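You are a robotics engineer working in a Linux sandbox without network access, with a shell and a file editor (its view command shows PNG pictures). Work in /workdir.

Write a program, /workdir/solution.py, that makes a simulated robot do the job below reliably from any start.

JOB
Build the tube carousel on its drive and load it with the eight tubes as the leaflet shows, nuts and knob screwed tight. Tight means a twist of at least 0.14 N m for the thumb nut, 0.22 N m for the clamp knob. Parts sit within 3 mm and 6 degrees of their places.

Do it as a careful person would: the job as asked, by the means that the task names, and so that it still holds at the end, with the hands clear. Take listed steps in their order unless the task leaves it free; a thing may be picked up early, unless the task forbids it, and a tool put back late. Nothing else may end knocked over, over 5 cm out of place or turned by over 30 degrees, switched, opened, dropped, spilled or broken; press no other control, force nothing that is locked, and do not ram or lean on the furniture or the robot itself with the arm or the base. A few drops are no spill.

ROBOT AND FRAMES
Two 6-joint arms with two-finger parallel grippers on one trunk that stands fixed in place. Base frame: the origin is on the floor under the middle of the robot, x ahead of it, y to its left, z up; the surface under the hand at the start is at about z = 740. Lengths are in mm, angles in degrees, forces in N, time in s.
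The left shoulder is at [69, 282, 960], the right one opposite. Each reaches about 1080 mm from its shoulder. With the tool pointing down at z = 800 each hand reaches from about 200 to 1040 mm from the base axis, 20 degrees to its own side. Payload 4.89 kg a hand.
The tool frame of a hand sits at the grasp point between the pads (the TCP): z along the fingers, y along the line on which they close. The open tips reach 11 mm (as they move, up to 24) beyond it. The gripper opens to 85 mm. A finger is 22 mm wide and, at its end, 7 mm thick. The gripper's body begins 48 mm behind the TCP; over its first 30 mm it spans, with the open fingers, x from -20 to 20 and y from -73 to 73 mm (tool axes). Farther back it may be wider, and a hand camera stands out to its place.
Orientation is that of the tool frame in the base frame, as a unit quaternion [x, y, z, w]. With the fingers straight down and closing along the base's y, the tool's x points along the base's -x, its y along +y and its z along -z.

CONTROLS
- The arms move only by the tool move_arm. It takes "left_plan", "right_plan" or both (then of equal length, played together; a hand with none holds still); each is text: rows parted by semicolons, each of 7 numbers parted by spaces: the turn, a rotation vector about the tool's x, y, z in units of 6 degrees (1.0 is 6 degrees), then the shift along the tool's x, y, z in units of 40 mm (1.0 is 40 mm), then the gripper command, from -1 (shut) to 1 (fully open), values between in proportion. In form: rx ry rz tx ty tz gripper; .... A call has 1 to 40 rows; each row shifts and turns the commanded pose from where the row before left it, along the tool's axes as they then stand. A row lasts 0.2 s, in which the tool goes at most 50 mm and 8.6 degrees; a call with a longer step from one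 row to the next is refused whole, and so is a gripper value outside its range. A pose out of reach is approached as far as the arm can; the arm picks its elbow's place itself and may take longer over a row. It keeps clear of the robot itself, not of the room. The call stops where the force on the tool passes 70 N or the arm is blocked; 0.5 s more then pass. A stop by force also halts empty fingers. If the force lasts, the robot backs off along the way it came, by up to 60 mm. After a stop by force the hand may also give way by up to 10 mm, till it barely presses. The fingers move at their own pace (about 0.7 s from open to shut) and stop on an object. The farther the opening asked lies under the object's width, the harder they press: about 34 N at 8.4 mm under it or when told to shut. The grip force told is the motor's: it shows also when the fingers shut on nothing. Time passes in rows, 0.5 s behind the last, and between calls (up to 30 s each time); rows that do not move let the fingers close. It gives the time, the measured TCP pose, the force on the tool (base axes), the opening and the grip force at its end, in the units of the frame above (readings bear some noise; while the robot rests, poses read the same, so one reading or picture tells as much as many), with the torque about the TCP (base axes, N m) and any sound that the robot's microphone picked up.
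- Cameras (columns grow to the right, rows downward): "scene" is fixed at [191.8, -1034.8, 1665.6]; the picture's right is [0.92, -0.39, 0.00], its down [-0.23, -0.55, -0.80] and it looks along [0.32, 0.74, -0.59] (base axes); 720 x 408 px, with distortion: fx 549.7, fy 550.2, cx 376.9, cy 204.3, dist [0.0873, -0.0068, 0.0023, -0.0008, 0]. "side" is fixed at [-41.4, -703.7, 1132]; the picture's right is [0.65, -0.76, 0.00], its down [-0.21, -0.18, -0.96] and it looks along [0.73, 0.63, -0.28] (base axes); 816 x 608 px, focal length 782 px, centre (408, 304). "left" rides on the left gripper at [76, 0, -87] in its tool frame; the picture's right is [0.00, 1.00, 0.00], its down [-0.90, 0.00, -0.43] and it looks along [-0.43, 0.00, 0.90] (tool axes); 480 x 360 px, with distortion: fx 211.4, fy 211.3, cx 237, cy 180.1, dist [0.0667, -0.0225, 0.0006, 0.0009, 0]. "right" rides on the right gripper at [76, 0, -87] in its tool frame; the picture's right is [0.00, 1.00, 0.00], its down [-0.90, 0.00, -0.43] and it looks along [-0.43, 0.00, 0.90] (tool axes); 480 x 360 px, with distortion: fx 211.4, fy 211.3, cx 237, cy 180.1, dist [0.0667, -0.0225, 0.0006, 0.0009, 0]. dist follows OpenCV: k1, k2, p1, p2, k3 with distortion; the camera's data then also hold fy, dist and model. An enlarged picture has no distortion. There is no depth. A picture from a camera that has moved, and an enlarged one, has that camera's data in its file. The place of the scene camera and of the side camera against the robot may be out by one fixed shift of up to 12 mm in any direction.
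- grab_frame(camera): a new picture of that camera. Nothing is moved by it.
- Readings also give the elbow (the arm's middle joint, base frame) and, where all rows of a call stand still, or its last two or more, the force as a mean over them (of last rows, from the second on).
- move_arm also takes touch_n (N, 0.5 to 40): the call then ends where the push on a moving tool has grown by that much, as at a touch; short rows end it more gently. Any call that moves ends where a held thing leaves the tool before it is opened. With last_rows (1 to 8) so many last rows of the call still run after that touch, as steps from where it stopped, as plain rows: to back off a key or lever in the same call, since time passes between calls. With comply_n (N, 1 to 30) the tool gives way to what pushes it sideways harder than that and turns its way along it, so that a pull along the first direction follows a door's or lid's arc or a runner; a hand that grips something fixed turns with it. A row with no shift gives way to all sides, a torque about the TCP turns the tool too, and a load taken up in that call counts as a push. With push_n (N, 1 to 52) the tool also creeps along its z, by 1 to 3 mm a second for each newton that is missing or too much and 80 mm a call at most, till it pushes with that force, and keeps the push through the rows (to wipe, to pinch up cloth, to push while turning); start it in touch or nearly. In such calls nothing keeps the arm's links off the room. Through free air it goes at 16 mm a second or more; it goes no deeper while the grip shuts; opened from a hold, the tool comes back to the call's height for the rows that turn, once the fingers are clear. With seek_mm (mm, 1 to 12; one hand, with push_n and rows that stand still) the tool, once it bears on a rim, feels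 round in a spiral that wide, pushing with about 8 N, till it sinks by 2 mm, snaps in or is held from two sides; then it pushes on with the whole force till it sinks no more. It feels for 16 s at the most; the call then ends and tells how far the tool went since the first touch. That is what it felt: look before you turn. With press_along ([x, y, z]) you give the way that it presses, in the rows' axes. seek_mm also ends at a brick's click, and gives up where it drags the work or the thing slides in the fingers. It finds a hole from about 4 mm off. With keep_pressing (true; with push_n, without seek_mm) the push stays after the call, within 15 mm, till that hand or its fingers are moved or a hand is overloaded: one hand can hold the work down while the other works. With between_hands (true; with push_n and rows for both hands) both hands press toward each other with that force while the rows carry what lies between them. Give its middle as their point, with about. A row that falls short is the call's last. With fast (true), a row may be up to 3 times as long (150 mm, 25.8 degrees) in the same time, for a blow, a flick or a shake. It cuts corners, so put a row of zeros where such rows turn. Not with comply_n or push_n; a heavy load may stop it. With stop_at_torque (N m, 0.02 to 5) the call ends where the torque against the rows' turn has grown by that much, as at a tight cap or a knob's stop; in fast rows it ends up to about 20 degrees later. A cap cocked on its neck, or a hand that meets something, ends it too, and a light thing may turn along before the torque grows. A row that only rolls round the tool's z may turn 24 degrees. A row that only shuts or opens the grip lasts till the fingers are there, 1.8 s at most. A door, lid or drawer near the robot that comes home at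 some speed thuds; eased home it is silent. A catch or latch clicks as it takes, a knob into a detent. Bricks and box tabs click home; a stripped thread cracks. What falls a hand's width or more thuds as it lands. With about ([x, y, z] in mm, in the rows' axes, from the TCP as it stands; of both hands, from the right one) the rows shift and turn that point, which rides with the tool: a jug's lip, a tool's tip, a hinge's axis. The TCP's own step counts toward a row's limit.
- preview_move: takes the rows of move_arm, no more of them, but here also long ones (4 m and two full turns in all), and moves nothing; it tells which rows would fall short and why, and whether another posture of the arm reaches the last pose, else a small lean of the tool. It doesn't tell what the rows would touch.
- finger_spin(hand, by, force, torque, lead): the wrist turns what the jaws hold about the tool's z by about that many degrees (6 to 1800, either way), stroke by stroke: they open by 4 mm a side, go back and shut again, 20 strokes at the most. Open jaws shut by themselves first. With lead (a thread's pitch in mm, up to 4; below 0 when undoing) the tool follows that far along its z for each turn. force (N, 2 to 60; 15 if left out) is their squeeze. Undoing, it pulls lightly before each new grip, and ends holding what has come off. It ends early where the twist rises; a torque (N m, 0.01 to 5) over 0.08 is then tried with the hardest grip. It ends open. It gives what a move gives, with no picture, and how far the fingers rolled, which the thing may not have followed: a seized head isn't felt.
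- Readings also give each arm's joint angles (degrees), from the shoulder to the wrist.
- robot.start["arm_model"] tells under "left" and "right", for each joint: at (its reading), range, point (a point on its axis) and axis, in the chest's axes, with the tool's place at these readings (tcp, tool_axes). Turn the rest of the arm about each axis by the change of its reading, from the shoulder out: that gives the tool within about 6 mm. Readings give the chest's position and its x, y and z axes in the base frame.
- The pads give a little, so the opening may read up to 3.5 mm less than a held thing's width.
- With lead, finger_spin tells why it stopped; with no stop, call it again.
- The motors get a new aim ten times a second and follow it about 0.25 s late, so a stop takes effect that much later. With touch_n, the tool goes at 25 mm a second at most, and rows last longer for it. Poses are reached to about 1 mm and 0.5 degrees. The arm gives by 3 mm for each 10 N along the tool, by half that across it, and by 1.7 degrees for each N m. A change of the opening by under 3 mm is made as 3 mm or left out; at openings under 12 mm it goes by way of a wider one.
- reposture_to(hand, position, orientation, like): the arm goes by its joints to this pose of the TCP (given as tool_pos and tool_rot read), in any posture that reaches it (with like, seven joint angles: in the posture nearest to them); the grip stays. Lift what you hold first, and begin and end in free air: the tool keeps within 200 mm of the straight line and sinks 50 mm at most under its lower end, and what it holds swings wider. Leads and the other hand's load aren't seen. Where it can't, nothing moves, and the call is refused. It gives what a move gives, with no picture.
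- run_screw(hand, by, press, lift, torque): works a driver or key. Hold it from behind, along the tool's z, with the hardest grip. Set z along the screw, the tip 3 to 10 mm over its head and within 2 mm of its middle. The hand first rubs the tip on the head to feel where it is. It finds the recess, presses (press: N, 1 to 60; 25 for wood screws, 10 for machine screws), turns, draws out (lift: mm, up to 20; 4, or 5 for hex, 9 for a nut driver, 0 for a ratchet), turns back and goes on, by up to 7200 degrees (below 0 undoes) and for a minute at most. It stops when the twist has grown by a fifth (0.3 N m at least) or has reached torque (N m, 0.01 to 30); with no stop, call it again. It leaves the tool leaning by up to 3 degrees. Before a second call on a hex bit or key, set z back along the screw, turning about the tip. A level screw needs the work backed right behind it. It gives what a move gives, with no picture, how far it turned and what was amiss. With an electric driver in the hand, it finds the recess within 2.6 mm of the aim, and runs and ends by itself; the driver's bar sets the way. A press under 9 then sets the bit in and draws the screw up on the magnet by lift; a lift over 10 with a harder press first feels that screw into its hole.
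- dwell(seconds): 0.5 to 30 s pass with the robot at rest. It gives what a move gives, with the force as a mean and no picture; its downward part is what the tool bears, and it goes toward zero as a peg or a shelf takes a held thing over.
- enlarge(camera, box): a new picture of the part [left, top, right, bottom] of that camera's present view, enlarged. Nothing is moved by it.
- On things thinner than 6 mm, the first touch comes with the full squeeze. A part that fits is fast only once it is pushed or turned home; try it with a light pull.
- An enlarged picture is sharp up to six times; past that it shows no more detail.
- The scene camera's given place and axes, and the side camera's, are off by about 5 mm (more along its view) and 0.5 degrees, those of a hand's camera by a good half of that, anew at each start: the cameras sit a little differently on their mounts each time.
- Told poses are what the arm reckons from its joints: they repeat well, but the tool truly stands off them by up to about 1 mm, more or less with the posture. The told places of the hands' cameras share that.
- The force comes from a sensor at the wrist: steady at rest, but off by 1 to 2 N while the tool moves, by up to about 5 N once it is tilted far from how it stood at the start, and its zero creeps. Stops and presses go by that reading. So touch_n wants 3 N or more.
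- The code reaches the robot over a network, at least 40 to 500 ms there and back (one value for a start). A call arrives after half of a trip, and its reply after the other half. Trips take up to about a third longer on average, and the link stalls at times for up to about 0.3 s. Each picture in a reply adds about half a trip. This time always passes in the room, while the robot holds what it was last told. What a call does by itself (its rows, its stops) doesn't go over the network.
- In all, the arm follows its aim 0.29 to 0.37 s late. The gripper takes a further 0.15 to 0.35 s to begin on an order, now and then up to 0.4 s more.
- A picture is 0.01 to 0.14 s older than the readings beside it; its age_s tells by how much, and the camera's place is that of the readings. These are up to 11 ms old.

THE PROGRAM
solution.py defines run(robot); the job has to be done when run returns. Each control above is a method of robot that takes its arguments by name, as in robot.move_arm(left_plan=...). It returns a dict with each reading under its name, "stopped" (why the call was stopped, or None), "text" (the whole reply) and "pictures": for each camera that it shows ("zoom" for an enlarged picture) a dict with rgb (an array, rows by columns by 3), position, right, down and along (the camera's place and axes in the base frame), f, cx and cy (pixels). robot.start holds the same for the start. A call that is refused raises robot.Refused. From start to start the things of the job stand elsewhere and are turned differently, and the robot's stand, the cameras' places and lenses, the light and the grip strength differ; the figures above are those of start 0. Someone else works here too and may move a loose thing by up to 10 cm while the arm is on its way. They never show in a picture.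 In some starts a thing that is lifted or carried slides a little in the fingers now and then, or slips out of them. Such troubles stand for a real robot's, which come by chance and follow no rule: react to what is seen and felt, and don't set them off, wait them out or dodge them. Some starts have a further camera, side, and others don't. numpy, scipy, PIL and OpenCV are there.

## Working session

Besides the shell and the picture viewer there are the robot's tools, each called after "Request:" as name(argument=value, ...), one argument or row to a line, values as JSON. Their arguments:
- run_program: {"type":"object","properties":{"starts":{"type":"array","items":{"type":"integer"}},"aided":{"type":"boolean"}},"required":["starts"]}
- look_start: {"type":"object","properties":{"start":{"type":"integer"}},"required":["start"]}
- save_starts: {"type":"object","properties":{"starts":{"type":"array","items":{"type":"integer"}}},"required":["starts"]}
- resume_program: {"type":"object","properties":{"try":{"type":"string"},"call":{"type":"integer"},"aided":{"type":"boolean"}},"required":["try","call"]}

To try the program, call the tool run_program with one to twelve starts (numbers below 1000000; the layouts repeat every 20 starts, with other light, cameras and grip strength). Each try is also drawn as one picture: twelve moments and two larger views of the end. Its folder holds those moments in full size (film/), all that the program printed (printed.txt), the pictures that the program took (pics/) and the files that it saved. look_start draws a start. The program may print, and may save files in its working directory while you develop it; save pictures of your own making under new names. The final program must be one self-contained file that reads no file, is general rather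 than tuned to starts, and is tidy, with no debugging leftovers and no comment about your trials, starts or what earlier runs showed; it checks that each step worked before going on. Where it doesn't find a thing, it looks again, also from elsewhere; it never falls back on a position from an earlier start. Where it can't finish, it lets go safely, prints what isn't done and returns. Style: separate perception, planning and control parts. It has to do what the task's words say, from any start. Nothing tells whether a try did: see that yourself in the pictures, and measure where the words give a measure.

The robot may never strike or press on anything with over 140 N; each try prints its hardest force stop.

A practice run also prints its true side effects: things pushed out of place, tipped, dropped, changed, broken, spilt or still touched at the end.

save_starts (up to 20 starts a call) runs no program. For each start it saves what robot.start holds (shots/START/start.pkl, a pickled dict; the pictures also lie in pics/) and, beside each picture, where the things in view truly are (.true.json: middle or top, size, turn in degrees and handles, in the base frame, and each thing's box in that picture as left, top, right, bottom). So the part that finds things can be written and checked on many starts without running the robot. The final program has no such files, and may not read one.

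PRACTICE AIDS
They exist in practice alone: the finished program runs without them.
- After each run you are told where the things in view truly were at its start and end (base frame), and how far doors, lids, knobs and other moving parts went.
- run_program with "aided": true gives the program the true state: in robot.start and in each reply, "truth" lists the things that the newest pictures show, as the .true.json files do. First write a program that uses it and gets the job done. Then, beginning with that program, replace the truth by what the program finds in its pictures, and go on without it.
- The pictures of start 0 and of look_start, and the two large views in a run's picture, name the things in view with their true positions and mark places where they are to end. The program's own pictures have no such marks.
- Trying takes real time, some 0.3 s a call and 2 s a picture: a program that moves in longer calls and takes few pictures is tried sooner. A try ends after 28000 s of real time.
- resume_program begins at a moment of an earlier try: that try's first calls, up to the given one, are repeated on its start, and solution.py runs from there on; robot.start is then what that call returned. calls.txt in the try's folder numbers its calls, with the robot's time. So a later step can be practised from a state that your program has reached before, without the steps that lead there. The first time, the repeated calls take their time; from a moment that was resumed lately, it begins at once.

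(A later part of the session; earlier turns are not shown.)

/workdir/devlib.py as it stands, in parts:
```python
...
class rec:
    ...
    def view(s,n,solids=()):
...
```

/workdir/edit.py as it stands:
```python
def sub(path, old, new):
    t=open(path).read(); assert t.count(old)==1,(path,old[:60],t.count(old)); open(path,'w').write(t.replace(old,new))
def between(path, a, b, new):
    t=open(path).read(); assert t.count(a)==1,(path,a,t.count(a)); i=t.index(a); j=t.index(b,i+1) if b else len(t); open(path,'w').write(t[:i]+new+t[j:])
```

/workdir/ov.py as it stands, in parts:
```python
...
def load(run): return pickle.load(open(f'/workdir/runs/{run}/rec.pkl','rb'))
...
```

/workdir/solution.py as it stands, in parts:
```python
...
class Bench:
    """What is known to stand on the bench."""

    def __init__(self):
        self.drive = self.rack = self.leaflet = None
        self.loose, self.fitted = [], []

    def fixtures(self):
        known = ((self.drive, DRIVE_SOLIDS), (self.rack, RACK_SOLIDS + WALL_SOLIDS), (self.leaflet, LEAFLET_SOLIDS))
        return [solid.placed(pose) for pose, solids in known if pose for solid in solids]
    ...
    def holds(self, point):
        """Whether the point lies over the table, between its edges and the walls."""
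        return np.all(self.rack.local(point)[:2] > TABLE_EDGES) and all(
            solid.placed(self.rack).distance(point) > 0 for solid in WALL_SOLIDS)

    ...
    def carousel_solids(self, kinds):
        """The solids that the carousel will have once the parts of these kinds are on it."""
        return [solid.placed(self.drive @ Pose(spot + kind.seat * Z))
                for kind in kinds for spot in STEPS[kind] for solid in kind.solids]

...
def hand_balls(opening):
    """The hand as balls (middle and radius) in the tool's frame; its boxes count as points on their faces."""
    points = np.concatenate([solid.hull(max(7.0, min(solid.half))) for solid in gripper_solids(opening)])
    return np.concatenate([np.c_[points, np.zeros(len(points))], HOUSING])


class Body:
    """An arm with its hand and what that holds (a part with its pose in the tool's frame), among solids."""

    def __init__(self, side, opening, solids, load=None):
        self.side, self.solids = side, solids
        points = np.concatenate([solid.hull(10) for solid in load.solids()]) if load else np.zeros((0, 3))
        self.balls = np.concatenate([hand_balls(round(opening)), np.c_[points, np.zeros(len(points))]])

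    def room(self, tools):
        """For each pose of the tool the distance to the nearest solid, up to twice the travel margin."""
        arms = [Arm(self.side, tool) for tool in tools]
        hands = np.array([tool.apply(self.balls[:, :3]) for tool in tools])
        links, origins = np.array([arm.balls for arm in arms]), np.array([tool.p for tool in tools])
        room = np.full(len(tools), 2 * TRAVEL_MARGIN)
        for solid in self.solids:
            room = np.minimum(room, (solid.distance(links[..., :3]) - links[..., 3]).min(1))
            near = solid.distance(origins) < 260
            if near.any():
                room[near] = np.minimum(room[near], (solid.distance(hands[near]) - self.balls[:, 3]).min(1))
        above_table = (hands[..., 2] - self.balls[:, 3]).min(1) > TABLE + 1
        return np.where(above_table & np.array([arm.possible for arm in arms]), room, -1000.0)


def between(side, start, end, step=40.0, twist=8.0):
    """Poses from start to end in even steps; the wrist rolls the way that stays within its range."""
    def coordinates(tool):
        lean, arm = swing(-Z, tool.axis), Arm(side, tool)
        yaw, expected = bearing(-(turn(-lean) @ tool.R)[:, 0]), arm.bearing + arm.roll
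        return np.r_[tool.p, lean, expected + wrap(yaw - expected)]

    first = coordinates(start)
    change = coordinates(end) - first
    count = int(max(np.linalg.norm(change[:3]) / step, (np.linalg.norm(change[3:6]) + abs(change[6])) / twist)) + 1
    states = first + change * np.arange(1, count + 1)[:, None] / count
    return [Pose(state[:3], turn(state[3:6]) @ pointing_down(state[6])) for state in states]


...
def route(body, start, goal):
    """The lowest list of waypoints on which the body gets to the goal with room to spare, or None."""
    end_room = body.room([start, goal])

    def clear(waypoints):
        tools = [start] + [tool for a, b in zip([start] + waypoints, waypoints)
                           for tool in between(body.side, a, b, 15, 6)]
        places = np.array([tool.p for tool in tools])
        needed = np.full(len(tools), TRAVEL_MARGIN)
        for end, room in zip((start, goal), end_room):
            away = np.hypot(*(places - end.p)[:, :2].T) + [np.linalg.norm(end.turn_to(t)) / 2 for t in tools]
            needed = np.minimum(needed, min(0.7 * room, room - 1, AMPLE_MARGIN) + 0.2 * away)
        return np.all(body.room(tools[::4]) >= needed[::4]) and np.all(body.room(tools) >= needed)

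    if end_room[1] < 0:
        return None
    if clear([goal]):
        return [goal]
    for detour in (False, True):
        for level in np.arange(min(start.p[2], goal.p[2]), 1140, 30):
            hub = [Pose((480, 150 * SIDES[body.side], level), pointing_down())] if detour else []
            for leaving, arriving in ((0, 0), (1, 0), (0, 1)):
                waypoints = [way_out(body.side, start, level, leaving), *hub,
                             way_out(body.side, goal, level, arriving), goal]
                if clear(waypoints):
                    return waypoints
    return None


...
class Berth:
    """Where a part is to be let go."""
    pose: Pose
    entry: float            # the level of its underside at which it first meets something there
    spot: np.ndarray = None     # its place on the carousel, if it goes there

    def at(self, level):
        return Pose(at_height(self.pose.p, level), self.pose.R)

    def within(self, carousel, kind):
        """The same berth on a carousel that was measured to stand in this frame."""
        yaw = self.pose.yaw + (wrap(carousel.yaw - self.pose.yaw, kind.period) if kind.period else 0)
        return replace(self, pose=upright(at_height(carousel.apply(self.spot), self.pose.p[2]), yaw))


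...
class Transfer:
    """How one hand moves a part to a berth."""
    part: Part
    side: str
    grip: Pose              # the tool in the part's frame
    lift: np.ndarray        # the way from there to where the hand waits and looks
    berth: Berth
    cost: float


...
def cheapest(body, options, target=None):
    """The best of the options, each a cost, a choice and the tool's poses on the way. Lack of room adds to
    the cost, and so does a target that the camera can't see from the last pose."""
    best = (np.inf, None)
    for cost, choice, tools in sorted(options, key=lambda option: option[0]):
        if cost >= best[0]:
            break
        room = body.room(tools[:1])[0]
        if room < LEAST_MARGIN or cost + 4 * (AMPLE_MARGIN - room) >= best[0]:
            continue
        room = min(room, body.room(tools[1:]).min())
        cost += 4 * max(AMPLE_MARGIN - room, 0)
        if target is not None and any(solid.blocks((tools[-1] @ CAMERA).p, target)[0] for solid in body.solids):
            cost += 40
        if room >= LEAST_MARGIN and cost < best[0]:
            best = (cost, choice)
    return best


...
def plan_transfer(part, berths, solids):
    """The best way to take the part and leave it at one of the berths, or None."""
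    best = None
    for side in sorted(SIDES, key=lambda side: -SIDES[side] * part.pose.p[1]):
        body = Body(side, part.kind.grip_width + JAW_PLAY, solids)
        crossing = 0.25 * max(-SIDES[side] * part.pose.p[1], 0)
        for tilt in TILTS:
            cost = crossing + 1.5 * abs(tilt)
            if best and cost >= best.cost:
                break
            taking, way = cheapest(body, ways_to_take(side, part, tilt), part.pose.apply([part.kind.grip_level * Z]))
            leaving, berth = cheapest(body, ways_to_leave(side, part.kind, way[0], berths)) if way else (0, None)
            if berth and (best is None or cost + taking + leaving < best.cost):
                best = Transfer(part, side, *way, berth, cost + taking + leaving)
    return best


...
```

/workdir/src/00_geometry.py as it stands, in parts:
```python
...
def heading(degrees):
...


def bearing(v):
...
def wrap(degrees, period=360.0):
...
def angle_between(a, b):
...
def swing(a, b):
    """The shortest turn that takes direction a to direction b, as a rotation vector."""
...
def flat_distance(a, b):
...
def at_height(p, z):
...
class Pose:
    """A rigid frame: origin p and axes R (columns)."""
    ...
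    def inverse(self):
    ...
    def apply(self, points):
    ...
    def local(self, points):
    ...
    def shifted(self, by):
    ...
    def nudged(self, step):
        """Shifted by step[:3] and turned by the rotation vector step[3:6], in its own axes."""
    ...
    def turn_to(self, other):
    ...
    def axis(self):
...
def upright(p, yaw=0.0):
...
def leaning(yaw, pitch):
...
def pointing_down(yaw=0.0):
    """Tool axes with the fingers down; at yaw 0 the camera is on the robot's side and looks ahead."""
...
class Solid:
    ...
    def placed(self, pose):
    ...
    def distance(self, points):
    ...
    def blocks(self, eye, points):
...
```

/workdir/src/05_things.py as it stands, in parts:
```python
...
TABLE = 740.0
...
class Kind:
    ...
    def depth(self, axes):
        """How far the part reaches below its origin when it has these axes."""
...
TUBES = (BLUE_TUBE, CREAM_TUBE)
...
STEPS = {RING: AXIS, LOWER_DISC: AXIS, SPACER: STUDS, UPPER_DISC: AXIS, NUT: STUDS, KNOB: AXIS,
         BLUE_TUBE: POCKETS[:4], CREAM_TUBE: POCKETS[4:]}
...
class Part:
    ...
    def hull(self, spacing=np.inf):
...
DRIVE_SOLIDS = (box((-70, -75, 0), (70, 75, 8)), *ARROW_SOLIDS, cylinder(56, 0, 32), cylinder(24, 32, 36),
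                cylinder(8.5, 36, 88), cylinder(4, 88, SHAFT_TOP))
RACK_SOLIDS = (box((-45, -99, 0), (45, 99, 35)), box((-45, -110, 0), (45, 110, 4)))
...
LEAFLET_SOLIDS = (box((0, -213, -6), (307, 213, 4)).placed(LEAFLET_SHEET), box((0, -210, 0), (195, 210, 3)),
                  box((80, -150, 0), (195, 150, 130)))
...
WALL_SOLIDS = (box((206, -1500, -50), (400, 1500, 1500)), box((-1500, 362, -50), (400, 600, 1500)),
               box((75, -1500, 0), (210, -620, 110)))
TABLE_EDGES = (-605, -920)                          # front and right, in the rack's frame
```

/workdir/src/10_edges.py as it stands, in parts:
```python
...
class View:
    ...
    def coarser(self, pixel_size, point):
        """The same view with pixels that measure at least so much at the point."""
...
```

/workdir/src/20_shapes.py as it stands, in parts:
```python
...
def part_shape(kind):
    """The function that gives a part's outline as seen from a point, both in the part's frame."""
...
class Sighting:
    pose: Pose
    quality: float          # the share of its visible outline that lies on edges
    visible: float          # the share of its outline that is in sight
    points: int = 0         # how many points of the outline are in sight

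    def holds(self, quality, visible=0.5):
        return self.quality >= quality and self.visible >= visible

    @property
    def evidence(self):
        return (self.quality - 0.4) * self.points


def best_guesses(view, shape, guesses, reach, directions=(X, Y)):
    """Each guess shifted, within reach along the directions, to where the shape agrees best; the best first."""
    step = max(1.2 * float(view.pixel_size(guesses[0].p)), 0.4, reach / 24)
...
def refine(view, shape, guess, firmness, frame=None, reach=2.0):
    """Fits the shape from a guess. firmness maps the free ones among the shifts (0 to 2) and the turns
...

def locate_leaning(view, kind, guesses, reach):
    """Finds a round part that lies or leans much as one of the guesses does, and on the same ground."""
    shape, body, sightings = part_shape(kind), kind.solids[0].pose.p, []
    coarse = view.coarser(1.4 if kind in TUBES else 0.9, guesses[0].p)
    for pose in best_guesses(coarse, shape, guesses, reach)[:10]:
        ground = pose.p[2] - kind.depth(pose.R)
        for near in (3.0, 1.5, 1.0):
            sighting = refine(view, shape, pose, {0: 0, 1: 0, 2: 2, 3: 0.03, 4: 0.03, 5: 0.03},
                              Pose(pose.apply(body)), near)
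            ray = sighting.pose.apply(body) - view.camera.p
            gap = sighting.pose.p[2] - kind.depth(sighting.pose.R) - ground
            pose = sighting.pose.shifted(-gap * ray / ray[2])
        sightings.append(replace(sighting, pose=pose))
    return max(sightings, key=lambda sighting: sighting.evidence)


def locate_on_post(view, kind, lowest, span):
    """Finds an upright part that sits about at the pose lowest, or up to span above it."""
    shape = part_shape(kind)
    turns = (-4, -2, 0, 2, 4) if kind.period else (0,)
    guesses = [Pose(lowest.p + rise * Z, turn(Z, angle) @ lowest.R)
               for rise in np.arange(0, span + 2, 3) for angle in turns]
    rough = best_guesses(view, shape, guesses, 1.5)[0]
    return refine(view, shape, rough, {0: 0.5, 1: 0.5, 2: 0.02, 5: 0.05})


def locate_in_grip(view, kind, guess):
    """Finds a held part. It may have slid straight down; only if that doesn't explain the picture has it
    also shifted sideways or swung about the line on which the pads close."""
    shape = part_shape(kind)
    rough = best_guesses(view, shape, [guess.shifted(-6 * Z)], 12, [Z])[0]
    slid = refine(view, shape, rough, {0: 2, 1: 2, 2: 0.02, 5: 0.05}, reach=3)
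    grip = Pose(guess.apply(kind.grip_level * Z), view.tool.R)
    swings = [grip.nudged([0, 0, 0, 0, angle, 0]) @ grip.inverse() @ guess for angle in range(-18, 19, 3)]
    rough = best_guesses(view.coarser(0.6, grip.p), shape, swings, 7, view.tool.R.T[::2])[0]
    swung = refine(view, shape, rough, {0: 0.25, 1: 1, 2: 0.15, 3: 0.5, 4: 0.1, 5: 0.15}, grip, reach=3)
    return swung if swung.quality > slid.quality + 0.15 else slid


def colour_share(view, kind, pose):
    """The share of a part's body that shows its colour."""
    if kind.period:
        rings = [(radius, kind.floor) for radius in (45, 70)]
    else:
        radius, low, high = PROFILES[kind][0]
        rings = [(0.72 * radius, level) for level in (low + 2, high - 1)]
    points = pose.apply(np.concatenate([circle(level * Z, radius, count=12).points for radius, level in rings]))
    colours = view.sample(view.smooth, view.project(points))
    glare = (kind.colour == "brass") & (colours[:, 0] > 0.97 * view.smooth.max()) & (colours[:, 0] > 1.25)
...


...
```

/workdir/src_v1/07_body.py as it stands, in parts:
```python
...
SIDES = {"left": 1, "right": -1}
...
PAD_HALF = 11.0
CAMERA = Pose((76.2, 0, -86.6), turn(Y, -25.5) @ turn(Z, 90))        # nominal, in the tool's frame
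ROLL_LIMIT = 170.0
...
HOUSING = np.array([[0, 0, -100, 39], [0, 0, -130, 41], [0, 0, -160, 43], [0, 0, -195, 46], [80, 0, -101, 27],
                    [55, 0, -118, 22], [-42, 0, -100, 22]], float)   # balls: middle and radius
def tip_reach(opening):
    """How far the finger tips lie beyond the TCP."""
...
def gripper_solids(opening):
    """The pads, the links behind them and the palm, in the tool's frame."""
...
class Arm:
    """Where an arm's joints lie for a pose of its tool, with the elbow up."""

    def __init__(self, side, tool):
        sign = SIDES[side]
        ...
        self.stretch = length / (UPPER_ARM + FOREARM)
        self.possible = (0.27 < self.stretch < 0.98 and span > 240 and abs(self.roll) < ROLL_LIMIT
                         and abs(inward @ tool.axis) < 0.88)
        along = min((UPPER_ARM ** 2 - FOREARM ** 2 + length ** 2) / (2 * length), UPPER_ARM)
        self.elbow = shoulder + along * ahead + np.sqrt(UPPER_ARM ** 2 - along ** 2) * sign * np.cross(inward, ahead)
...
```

View /workdir/view/o.png

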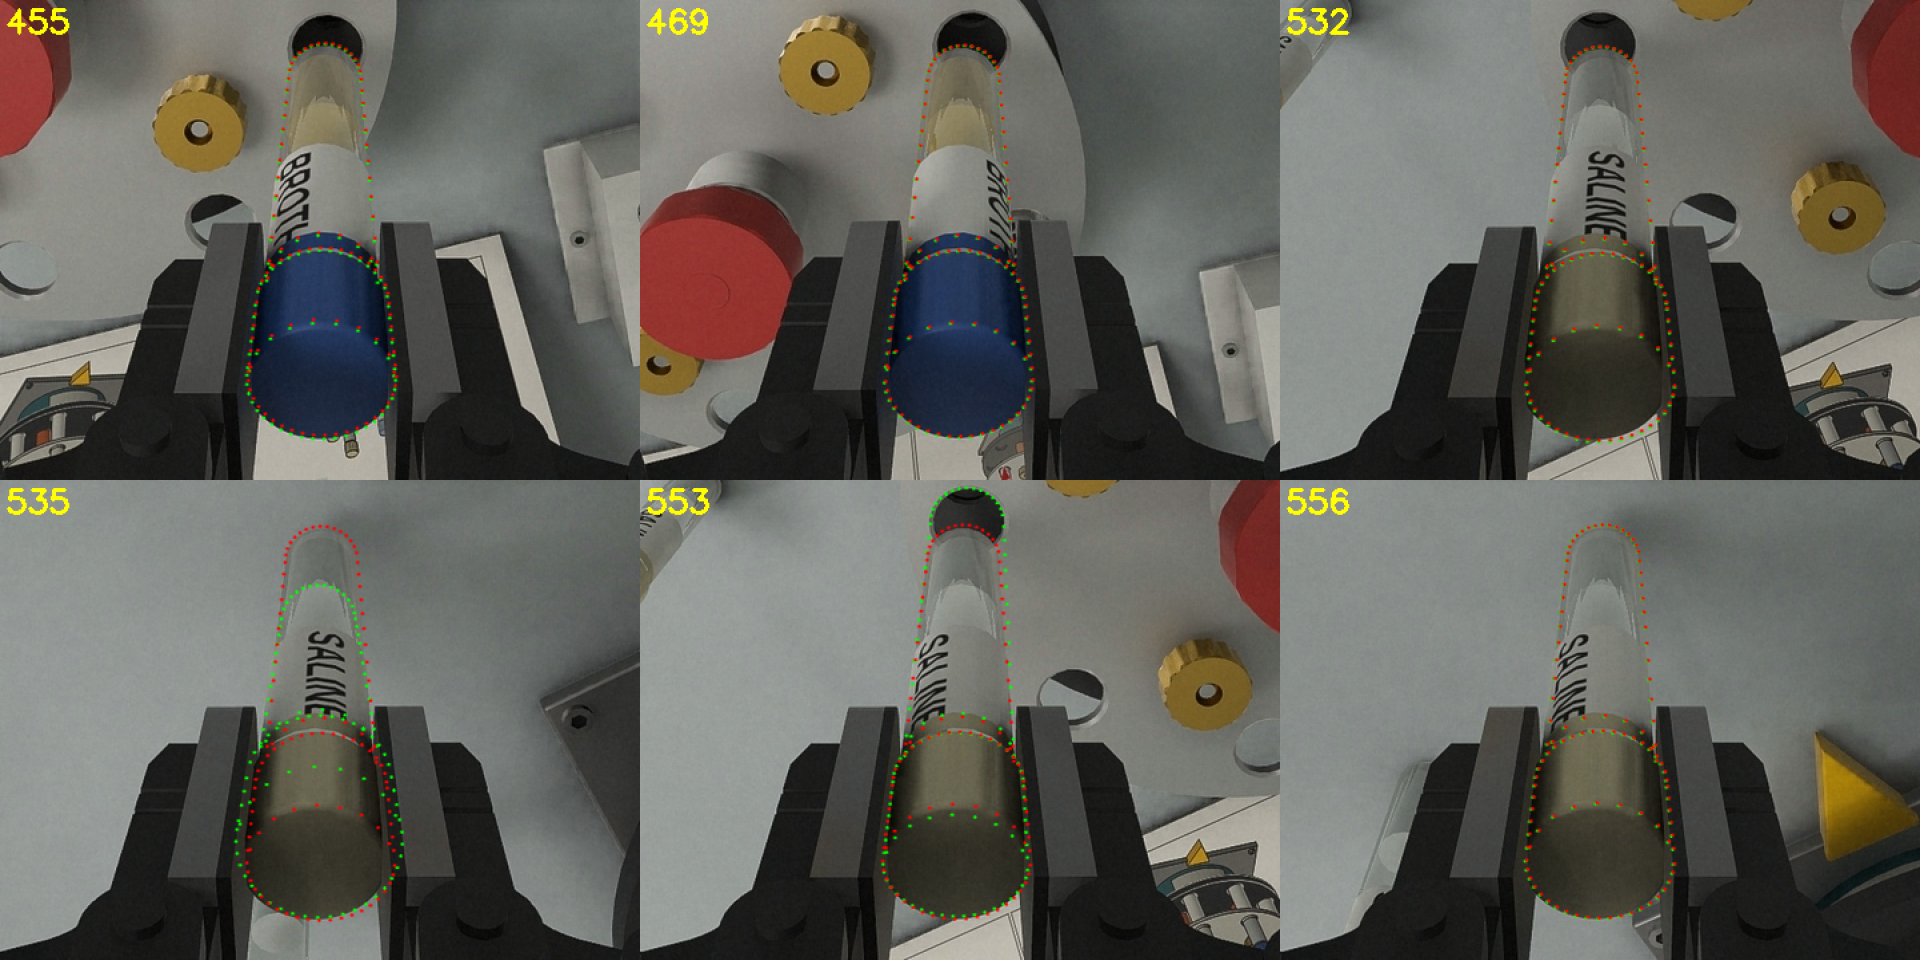

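```bash
cd /workdir && cat > /tmp/e1.py <<'EOF'
from edit import *
f='src/20_shapes.py'
between(f,'def locate_leaning(','def locate_on_post(','''def locate_leaning(view, kind, guesses, reach):
    """Finds a round part that lies or leans much as one of the guesses does, and on the same ground."""
    shape, body, sightings = part_shape(kind), kind.solids[0].pose.p, []
    coarse = view.coarser(1.4 if kind in TUBES else 0.9, guesses[0].p)
    for pose in best_guesses(coarse, shape, guesses, reach)[:10]:
        ground = pose.p[2] - kind.depth(pose.R)
        for near in (3.0, 1.5, 1.0):
            sighting = refine(view, shape, pose, {0: 0, 1: 0, 2: 2, 3: 0.03, 4: 0.03, 5: 0.03},
                              Pose(pose.apply(body)), near)
            axes, ray = sighting.pose.R, sighting.pose.apply(body) - view.camera.p
            if abs(axes[2, 2]) < 0.12:
                axes = leaning(bearing(axes[:, 2]), 90)
            level = ground + kind.depth(axes) + axes[2] @ body
            pose = Pose(view.camera.p + ray * (level - view.camera.p[2]) / ray[2] - axes @ body, axes)
        sightings.append(replace(sighting, pose=pose))
    return max(sightings, key=lambda sighting: sighting.evidence)


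''')
between(f,'def locate_in_grip(','def colour_share(','''def locate_in_grip(view, kind, guess):
    """Finds a held part. It may have slid straight down; only if that doesn't explain the picture has it
    also shifted sideways or swung about the line on which the pads close."""
    shape = part_shape(kind)
    rough = best_guesses(view, shape, [guess.shifted(-7 * Z)], 13, [Z])[0]
    slid = refine(view, shape, rough, {0: 2, 1: 2, 2: 0.02, 5: 0.05}, reach=3)
    if slid.quality > 0.45:
        return slid
    grip = Pose(guess.apply(kind.grip_level * Z), view.tool.R)
    swings = [grip.nudged([0, 0, 0, 0, angle, 0]) @ grip.inverse() @ guess for angle in range(-18, 19, 3)]
    rough = best_guesses(view.coarser(0.6, grip.p), shape, swings, 7, view.tool.R.T[::2])[0]
    swung = refine(view, shape, rough, {0: 0.25, 1: 1, 2: 0.15, 3: 0.5, 4: 0.1, 5: 0.15}, grip, reach=3)
    return swung if swung.quality > slid.quality + 0.2 else slid


''')
f='src/07_body.py'
sub(f,'''        self.possible = (0.27 < self.stretch < 0.98 and span > 240 and abs(self.roll) < ROLL_LIMIT
                         and abs(inward @ tool.axis) < 0.88)
''','''        self.slack = min(800 * (0.98 - self.stretch), 800 * (self.stretch - 0.27), span - 240,
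                         ROLL_LIMIT - abs(self.roll), 100 * (0.88 - abs(inward @ tool.axis)))
''')
sub(f,'''    """Where an arm's joints lie for a pose of its tool, with the elbow up."""''','''    """Where an arm's joints lie for a pose of its tool, with the elbow up. slack is below 0 out of reach."""''')
f='src/05_things.py'
sub(f,'''    @property
    def lean(self):''','''    @property
    def body(self):
        """The middle of the piece that it is held by."""
        return self.pose.apply(self.kind.solids[0].pose.p)

    @property
    def lean(self):''')
EOF
python3 /tmp/e1.py 2>&1 || PYTHONPATH=. python3 /tmp/e1.py
cat > src/30_planning.py <<'EOF'
# ======================================================================================
# PLANNING: what is in the way, by which route a hand goes, and how it takes a part
# ======================================================================================

TRAVEL_MARGIN = 25.0        # room kept all round while a hand travels
LEAST_MARGIN = 3.0          # room needed where it takes or leaves a part ...
AMPLE_MARGIN = 14.0         # ... and the room there beyond which more is no better
JAW_PLAY = 12.0             # by how much the jaws open wider than a part
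HOVER = 20.0                # how far a carried part stops above its entry
TILTS = (0, 15, -15, 30, -30, 45, -45, 55, -55, 65, 75)     # about the closing line; above 0 the camera rises
STEEPEST_TILT = 78.0


@dataclass
class Berth:
    """Where a part is to be let go."""
    pose: Pose
    entry: float                # the level of its origin at which it first meets something there
    spot: np.ndarray = None     # its place on the carousel, if it goes there

    def at(self, level):
        return Pose(at_height(self.pose.p, level), self.pose.R)

    def within(self, carousel, kind):
        """The same berth on a carousel that was measured to stand in this frame."""
        yaw = self.pose.yaw + (wrap(carousel.yaw - self.pose.yaw, kind.period) if kind.period else 0)
        return replace(self, pose=upright(at_height(carousel.apply(self.spot), self.pose.p[2]), yaw))


class Bench:
    """What is known to stand on the bench."""

    def __init__(self):
        self.drive = self.rack = self.leaflet = None
        self.carousel = None        # its frame on the table; it can turn a little on the drive
        self.loose, self.fitted = [], []
        self.open_spots = {kind: list(spots) for kind, spots in STEPS.items()}

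    @property
    def due(self):
        """The kind of part that is to be fitted next."""
        return next((kind for kind, spots in self.open_spots.items() if spots), None)

    def missing(self, kind):
        return len(self.open_spots[kind]) - len(self.stock(kind))

    def complete(self):
        return all(self.missing(kind) <= 0 for kind in STEPS)

    def stock(self, kind):
        return [part for part in self.loose if part.kind is kind]

    def enter_as_fitted(self, part, spot):
        self.loose.remove(part)
        self.fitted.append(part)
        self.open_spots[part.kind] = [other for other in self.open_spots[part.kind] if other is not spot]

    def fixtures(self):
        known = ((self.drive, DRIVE_SOLIDS), (self.rack, RACK_SOLIDS + WALL_SOLIDS), (self.leaflet, LEAFLET_SOLIDS))
        return [solid.placed(pose) for pose, solids in known if pose for solid in solids]

    def solids(self, without=None):
        parts = [part for part in self.loose + self.fitted if part is not without]
        return self.fixtures() + [solid for part in parts for solid in part.solids()]

    def holds(self, point):
        """Whether the point lies over the table, between its edges and the walls."""
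        return np.all(self.rack.local(point)[:2] > TABLE_EDGES) and all(
            solid.placed(self.rack).distance(point) > 0 for solid in WALL_SOLIDS)

    def seat(self, kind, spot):
        return self.carousel @ Pose(spot + kind.seat * Z)

    def carousel_solids(self, kinds):
        """The solids that the carousel will have once the parts of these kinds are on it."""
        return [solid.placed(self.seat(kind, spot)) for kind in kinds for spot in STEPS[kind] for solid in kind.solids]

    def spot_under(self, part):
        """The open spot on the carousel at which a loose part has gone down as far as it goes by itself."""
        kind = part.kind
        for spot in self.open_spots[kind] if part.standing else ():
            offset = part.pose.p - self.seat(kind, spot).p
            if np.hypot(*offset[:2]) < 0.7 * min(kind.radius, 15) and -5 < offset[2] < kind.thread + 4:
                return spot
        return None

    def carousel_berths(self, kind):
        return [Berth(self.seat(kind, spot) @ upright((kind.glide + kind.thread) * Z, yaw), TABLE + kind.entry, spot)
                for spot in self.open_spots[kind] for yaw in np.arange(0, 360, kind.period or 15)]

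    def table_berths(self, part, lean):
        """Berths at the roomy places in front of the drive that are nearest to the part, with it leaning so."""
        kind = part.kind
        ahead, aside = np.meshgrid(np.arange(-260, -40, 20.0), np.arange(-340, 341, 20.0))
        spots = self.drive.apply(np.stack([ahead, aside, 0 * ahead], -1).reshape(-1, 3))
        solids = self.solids(without=part) + self.carousel_solids(STEPS)
        room = np.min([solid.distance(spots + z * Z) for solid in solids for z in (0, 50)], 0)
        room -= max(kind.radius, kind.height / 2 if lean else 0)
        merit = 10 * np.minimum(room, 65) - np.linalg.norm(spots - part.middle, axis=1)
        berths = []
        for _ in range(3):
            spot = spots[merit.argmax()]
            merit[np.linalg.norm(spots - spot, axis=1) < 110] = -np.inf
            for pitch, yaw in product({lean, -lean}, range(0, 360, 15)):
                axes = leaning(yaw, pitch)
                level = TABLE + kind.depth(axes)
                berths.append(Berth(Pose(at_height(spot - kind.height / 2 * axes[:, 2], level), axes), level))
        return berths


@lru_cache(maxsize=None)
def hand_balls(opening):
    """The hand as balls (middle and radius) in the tool's frame; its boxes count as points on their faces."""
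    points = np.concatenate([solid.hull(max(7.0, min(solid.half))) for solid in gripper_solids(opening)])
    return np.concatenate([np.c_[points, np.zeros(len(points))], HOUSING])


class Body:
    """An arm with its hand and what that holds (a part with its pose in the tool's frame), among solids."""

    def __init__(self, side, opening, solids, load=None):
        self.side, self.solids = side, solids
        points = load.hull(10) if load else np.zeros((0, 3))
        self.balls = np.concatenate([hand_balls(round(opening)), np.c_[points, np.zeros(len(points))]])

    def room(self, tools):
        """For each pose of the tool the distance to the nearest solid, up to twice the travel margin; below 0
        out of reach. The table, whose level is known exactly, counts as farther off than it is."""
        arms = [Arm(self.side, tool) for tool in tools]
        hands = np.array([tool.apply(self.balls[:, :3]) for tool in tools])
        links, origins = np.array([arm.balls for arm in arms]), np.array([tool.p for tool in tools])
        lowest = np.minimum((hands[..., 2] - self.balls[:, 3]).min(1), (links[..., 2] - links[..., 3]).min(1) - 10)
        room = np.minimum([2 * TRAVEL_MARGIN if arm.slack > 0 else arm.slack for arm in arms],
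                          3 * (lowest - TABLE) + 7)
        for solid in self.solids:
            room = np.minimum(room, (solid.distance(links[..., :3]) - links[..., 3]).min(1))
            near = solid.distance(origins) < 260
            if near.any():
                room[near] = np.minimum(room[near], (solid.distance(hands[near]) - self.balls[:, 3]).min(1))
        return room


def between(side, start, end, step=40.0, twist=8.0):
    """Poses from start to end in even steps; the wrist rolls the way that stays within its range."""
    def coordinates(tool):
        lean, arm = swing(-Z, tool.axis), Arm(side, tool)
        yaw, expected = bearing(-(turn(-lean) @ tool.R)[:, 0]), arm.bearing + arm.roll
        return np.r_[tool.p, lean, expected + wrap(yaw - expected)]

    first = coordinates(start)
    change = coordinates(end) - first
    count = int(max(np.linalg.norm(change[:3]) / step, (np.linalg.norm(change[3:6]) + abs(change[6])) / twist)) + 1
    states = first + change * np.arange(1, count + 1)[:, None] / count
    return [Pose(state[:3], turn(state[3:6]) @ pointing_down(state[6])) for state in states]


def way_out(side, tool, level, slant=False):
    """The tool raised to the level, straight up or first back along its axis, and leaned away from the
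    shoulder as far as it takes to stay within reach."""
    rise = max(level - tool.p[2], 0)
    back = tool.axis * min(rise / max(-tool.axis[2], 0.1), 200) * slant
    tool = Pose(at_height(tool.p - back, tool.p[2] + rise), tool.R)
    across = heading(Arm(side, tool).bearing - 90)
    leaned = (Pose(tool.p, turn(across, lean) @ tool.R) for lean in range(0, 41, 5))
    return next((pose for pose in leaned if Arm(side, pose).stretch < 0.97), tool)


def is_clear(body, start, waypoints):
    """Whether the body has the travel margin all the way; near either end, nearly the room that it has there."""
    tools = [start] + [tool for a, b in zip([start] + waypoints, waypoints)
                       for tool in between(body.side, a, b, 15, 6)]
    places, ends = np.array([tool.p for tool in tools]), [start, waypoints[-1]]
    needed = np.full(len(tools), TRAVEL_MARGIN)
    for end, room in zip(ends, body.room(ends)):
        away = np.hypot(*(places - end.p)[:, :2].T) + [np.linalg.norm(end.turn_to(tool)) / 2 for tool in tools]
        needed = np.minimum(needed, min(0.7 * room, room - 1, AMPLE_MARGIN) + 0.2 * away)
    return np.all(body.room(tools[::4]) >= needed[::4]) and np.all(body.room(tools) >= needed)


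def route(body, start, goal):
    """The lowest list of waypoints on which the body gets to the goal with room to spare, or None."""
    if body.room([goal])[0] < 0:
        return None
    if is_clear(body, start, [goal]):
        return [goal]
    for detour, level in product((False, True), np.arange(min(start.p[2], goal.p[2]), 1140, 30)):
        hub = [Pose((480, 150 * SIDES[body.side], level), pointing_down())] if detour else []
        for leaving, arriving in ((0, 0), (1, 0), (0, 1)):
            waypoints = [way_out(body.side, start, level, leaving), *hub,
                         way_out(body.side, goal, level, arriving), goal]
            if is_clear(body, start, waypoints):
                return waypoints
    return None


def low_route(body, start, goal):
    """A route that keeps a load near the table as far as there is room for that, or None."""
    climb, options = goal.p[2] - start.p[2], []
    for rise in np.arange(0, climb - 40, 25):
        raised = start.shifted(rise * Z)
        line = between(body.side, raised, Pose(at_height(goal.p, raised.p[2]), goal.R), 25, 180)
        options += [(flat_distance(via.p, start.p) * (climb - rise), raised, via)
                    for via, room in zip(line, body.room(line)) if room > 1.6 * TRAVEL_MARGIN]
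    for saving, raised, via in sorted(options, key=lambda option: -option[0]):
        rest = saving > 4000 and is_clear(body, start, [raised, via]) and route(body, via, goal)
        if rest:
            return [raised, via, *rest]
    return route(body, start, goal)


@dataclass
class Transfer:
    """How one hand moves a part to a berth."""
    part: Part
    side: str
    grip: Pose              # the tool in the part's frame ...
    frame: Pose             # ... when that is taken to be this one
    lift: np.ndarray        # the way from there to where the hand waits and looks
    berth: Berth
    cost: float


@lru_cache(maxsize=None)
def grasp(kind, tilt, pitches):
    """The tool in a part's frame, tilted against its axis, and for what length of the part the pads get a hold.
    They stay off the ground with the part at any of the pitches."""
    axes, tip = turn(Y, tilt) @ pointing_down(), tip_reach(kind.grip_width)
    ticks = np.arange(-16, 16.1, 0.5)
    shifts = np.stack(np.meshgrid(ticks, [0], ticks), -1).reshape(-1, 3)
    origins = kind.grip_level * Z - kind.grip_depth * axes[:, 2] + shifts
    middle, half = kind.solids[0].pose.p[2], kind.solids[0].half[1]
    contact = (np.arange(middle - half + 0.25, middle + half, 0.5)[:, None] * Z - origins[:, None]) @ axes
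    on_pads = (np.abs(contact[..., 0]) < PAD_HALF - 1) & (np.abs(contact[..., 2] - tip + 19) < 18)
    hold = np.minimum(0.5 * on_pads.sum(1), 10)
    for ground in (turn(Y, pitch) for pitch in pitches):
        lowest = origins @ ground[2] + tip * ground[2] @ axes[:, 2] - PAD_HALF * abs(ground[2] @ axes[:, 0])
        hold[lowest + kind.depth(ground) < kind.floor + 2.25] = 0
    best = np.argmax(hold - 0.15 * np.linalg.norm(shifts, axis=1))
    return Pose(origins[best], axes), hold[best]


def cheapest(body, options, target=None):
    """The best of the options, each a cost, a choice and the tool's poses on the way. Lack of room adds to
    the cost, and so does a target that the camera can't see from the last pose."""
    best = (np.inf, None)
    for cost, choice, tools in sorted(options, key=lambda option: option[0]):
        if cost >= best[0]:
            break
        room = body.room(tools[:1])[0]
        if room < LEAST_MARGIN or cost + 4 * (AMPLE_MARGIN - room) >= best[0]:
            continue
        room = min(room, body.room(tools[1:]).min())
        cost += 4 * max(AMPLE_MARGIN - room, 0)
        if target is not None and any(solid.blocks((tools[-1] @ CAMERA).p, target[None])[0] for solid in body.solids):
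            cost += 40
        if room >= LEAST_MARGIN and cost < best[0]:
            best = (cost, choice)
    return best


def ways_to_take(side, part, frames, grip):
    for frame in frames:
        tool = frame @ grip
        arm = Arm(side, tool)
        may_slant = tool.axis[2] > -0.99 and not (part.standing and part.kind in TUBES)
        for slant in range(1 + may_slant) if arm.slack > 0 else ():
            lift = way_out(side, tool, tool.p[2] + 45, slant).p - tool.p
            lift *= min(80 / np.linalg.norm(lift), 1)
            beyond = [way_out(side, tool, tool.p[2] + rise, slant) for rise in (165, 125, 85)]
            yield (15 * slant + 0.06 * abs(arm.roll), (frame, lift),
                   [tool, *beyond, *(tool.shifted(share * lift) for share in (0.25, 0.5, 0.75, 1))])


def ways_to_leave(side, part, berths, grip):
    for berth in berths:
        tools = [berth.at(level) @ grip for level in np.linspace(berth.pose.p[2], berth.entry + HOVER, 6)]
        arm = Arm(side, tools[0])
        if arm.slack > 0 and angle_between(tools[0].axis, -Z) < STEEPEST_TILT:
            yield 0.06 * abs(arm.roll) + 0.05 * flat_distance(berth.pose.p, part.middle), berth, tools


def by_pitch(things, pitch_of):
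    groups = {}
    for thing in things:
        groups.setdefault(wrap(round(pitch_of(thing))), []).append(thing)
    return groups


def plan_transfer(part, berths, solids):
    """The best way to take the part and leave it at one of the berths, or None."""
    kind, options, best = part.kind, [], None
    frames = by_pitch(part.frames(), lambda frame: 0 if kind.period or part.standing else frame.pitch)
    berths = by_pitch(berths, lambda berth: berth.pose.pitch)
    for side, tilt, taken, left in product(SIDES, TILTS, frames, berths):
        steepest = max(abs(tilt), abs(wrap(tilt - taken + left)))
        if steepest < STEEPEST_TILT:
            grip, hold = grasp(kind, tilt - taken, (taken, left))
            crossing = 0.25 * max(-SIDES[side] * part.middle[1], 0)
            options += [(crossing + 1.5 * steepest + 5 * (10 - hold), side, grip, taken, left)] * int(hold >= 4)
    for cost, side, grip, taken, left in sorted(options, key=lambda option: option[0]):
        if best and cost >= best.cost:
            break
        body = Body(side, kind.grip_width + JAW_PLAY, solids)
        taking, way = cheapest(body, ways_to_take(side, part, frames[taken], grip), part.body)
        leaving, berth = cheapest(body, ways_to_leave(side, part, berths[left], grip)) if way else (0, None)
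        if berth and (best is None or cost + taking + leaving < best.cost):
            best = Transfer(part, side, grip, *way, berth, cost + taking + leaving)
    return best


def plan_rearrangement(bench, part):
    """A transfer that stands the part up at a roomy place on the table, or at least brings that nearer.
    Failing all else, the fingers may come to rest on a low edge beside it."""
    solids, own = bench.solids(without=part), 0 if part.standing or part.kind.period else round(part.lean)
    tall = [solid for solid in solids if solid.top > part.hull()[:, 2].min() + 10]
    tries = [(lean, solids) for lean in dict.fromkeys((0, min(own, 90), own))] + [(own, tall)]
    plans = (plan_transfer(part, bench.table_berths(part, lean), obstacles) for lean, obstacles in tries)
    return next(filter(None, plans), None)


def plan_unloading(bench, side, part, grip):
    """A berth on the table for a part that is already held so, or None."""
    body = Body(side, part.kind.grip_width + JAW_PLAY, bench.solids())
    berths = (cheapest(body, ways_to_leave(side, part, bench.table_berths(part, lean), grip))[1]
              for lean in (0, 90, 180))
    return next(filter(None, berths), None)


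EOF
grep -h "left the tool\|slipped" runs/014_start*/trace.txt | cut -c1-260 | head
```

```text
331 685     move r 16  [531.4, -180.2, 877.7] q6 -2.9 tilt 0 F [-0.4, -0.2, 0.2] w 12.8 0.0 ['heard: thud', 'stopped in row 6 (right hand): the held thing left the tool; the commanded pose is now the measured one']
331 685 SETBACK the thumb nut slipped out of the fingers
418 916     move l 10 {'touch_n': 25} [699.9, 74.2, 896.0] q6 2.4 tilt 0 F [0.6, 0.3, -0.2] w 12.2 0.1 ['stopped in row 7 (left hand): the held thing left the tool; the commanded pose is now the measured one']
418 916 SETBACK the thumb nut slipped out of the fingers
80 86     move r 10 {'touch_n': 25} [457.4, -116.9, 786.9] q6 7.0 tilt 0 F [-0.2, -0.2, -0.4] w 32.6 0.0 ['stopped in row 6 (right hand): the held thing left the tool; the commanded pose is now the measured one']
80 86 SETBACK the thrust ring slipped out of the fingers
176 277     move r 10 {'touch_n': 25} [698.6, -194.7, 807.6] q6 0.4 tilt 0 F [0.2, 0.0, -0.8] w 20.0 0.2 ['stopped in row 9 (right hand): the held thing left the tool; the commanded pose is now the measured one']
176 277 SETBACK the upper disc slipped out of the fingers
202 325     move r 17  [541.0, -36.6, 934.8] q6 -4.6 tilt 15 F [-0.3, -0.1, -0.3] w 11.8 0.1 ['heard: thud', 'stopped in row 7 (right hand): the held thing left the tool; the commanded pose is now the measured one']
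202 325 SETBACK the thumb nut slipped out of the fingers
```

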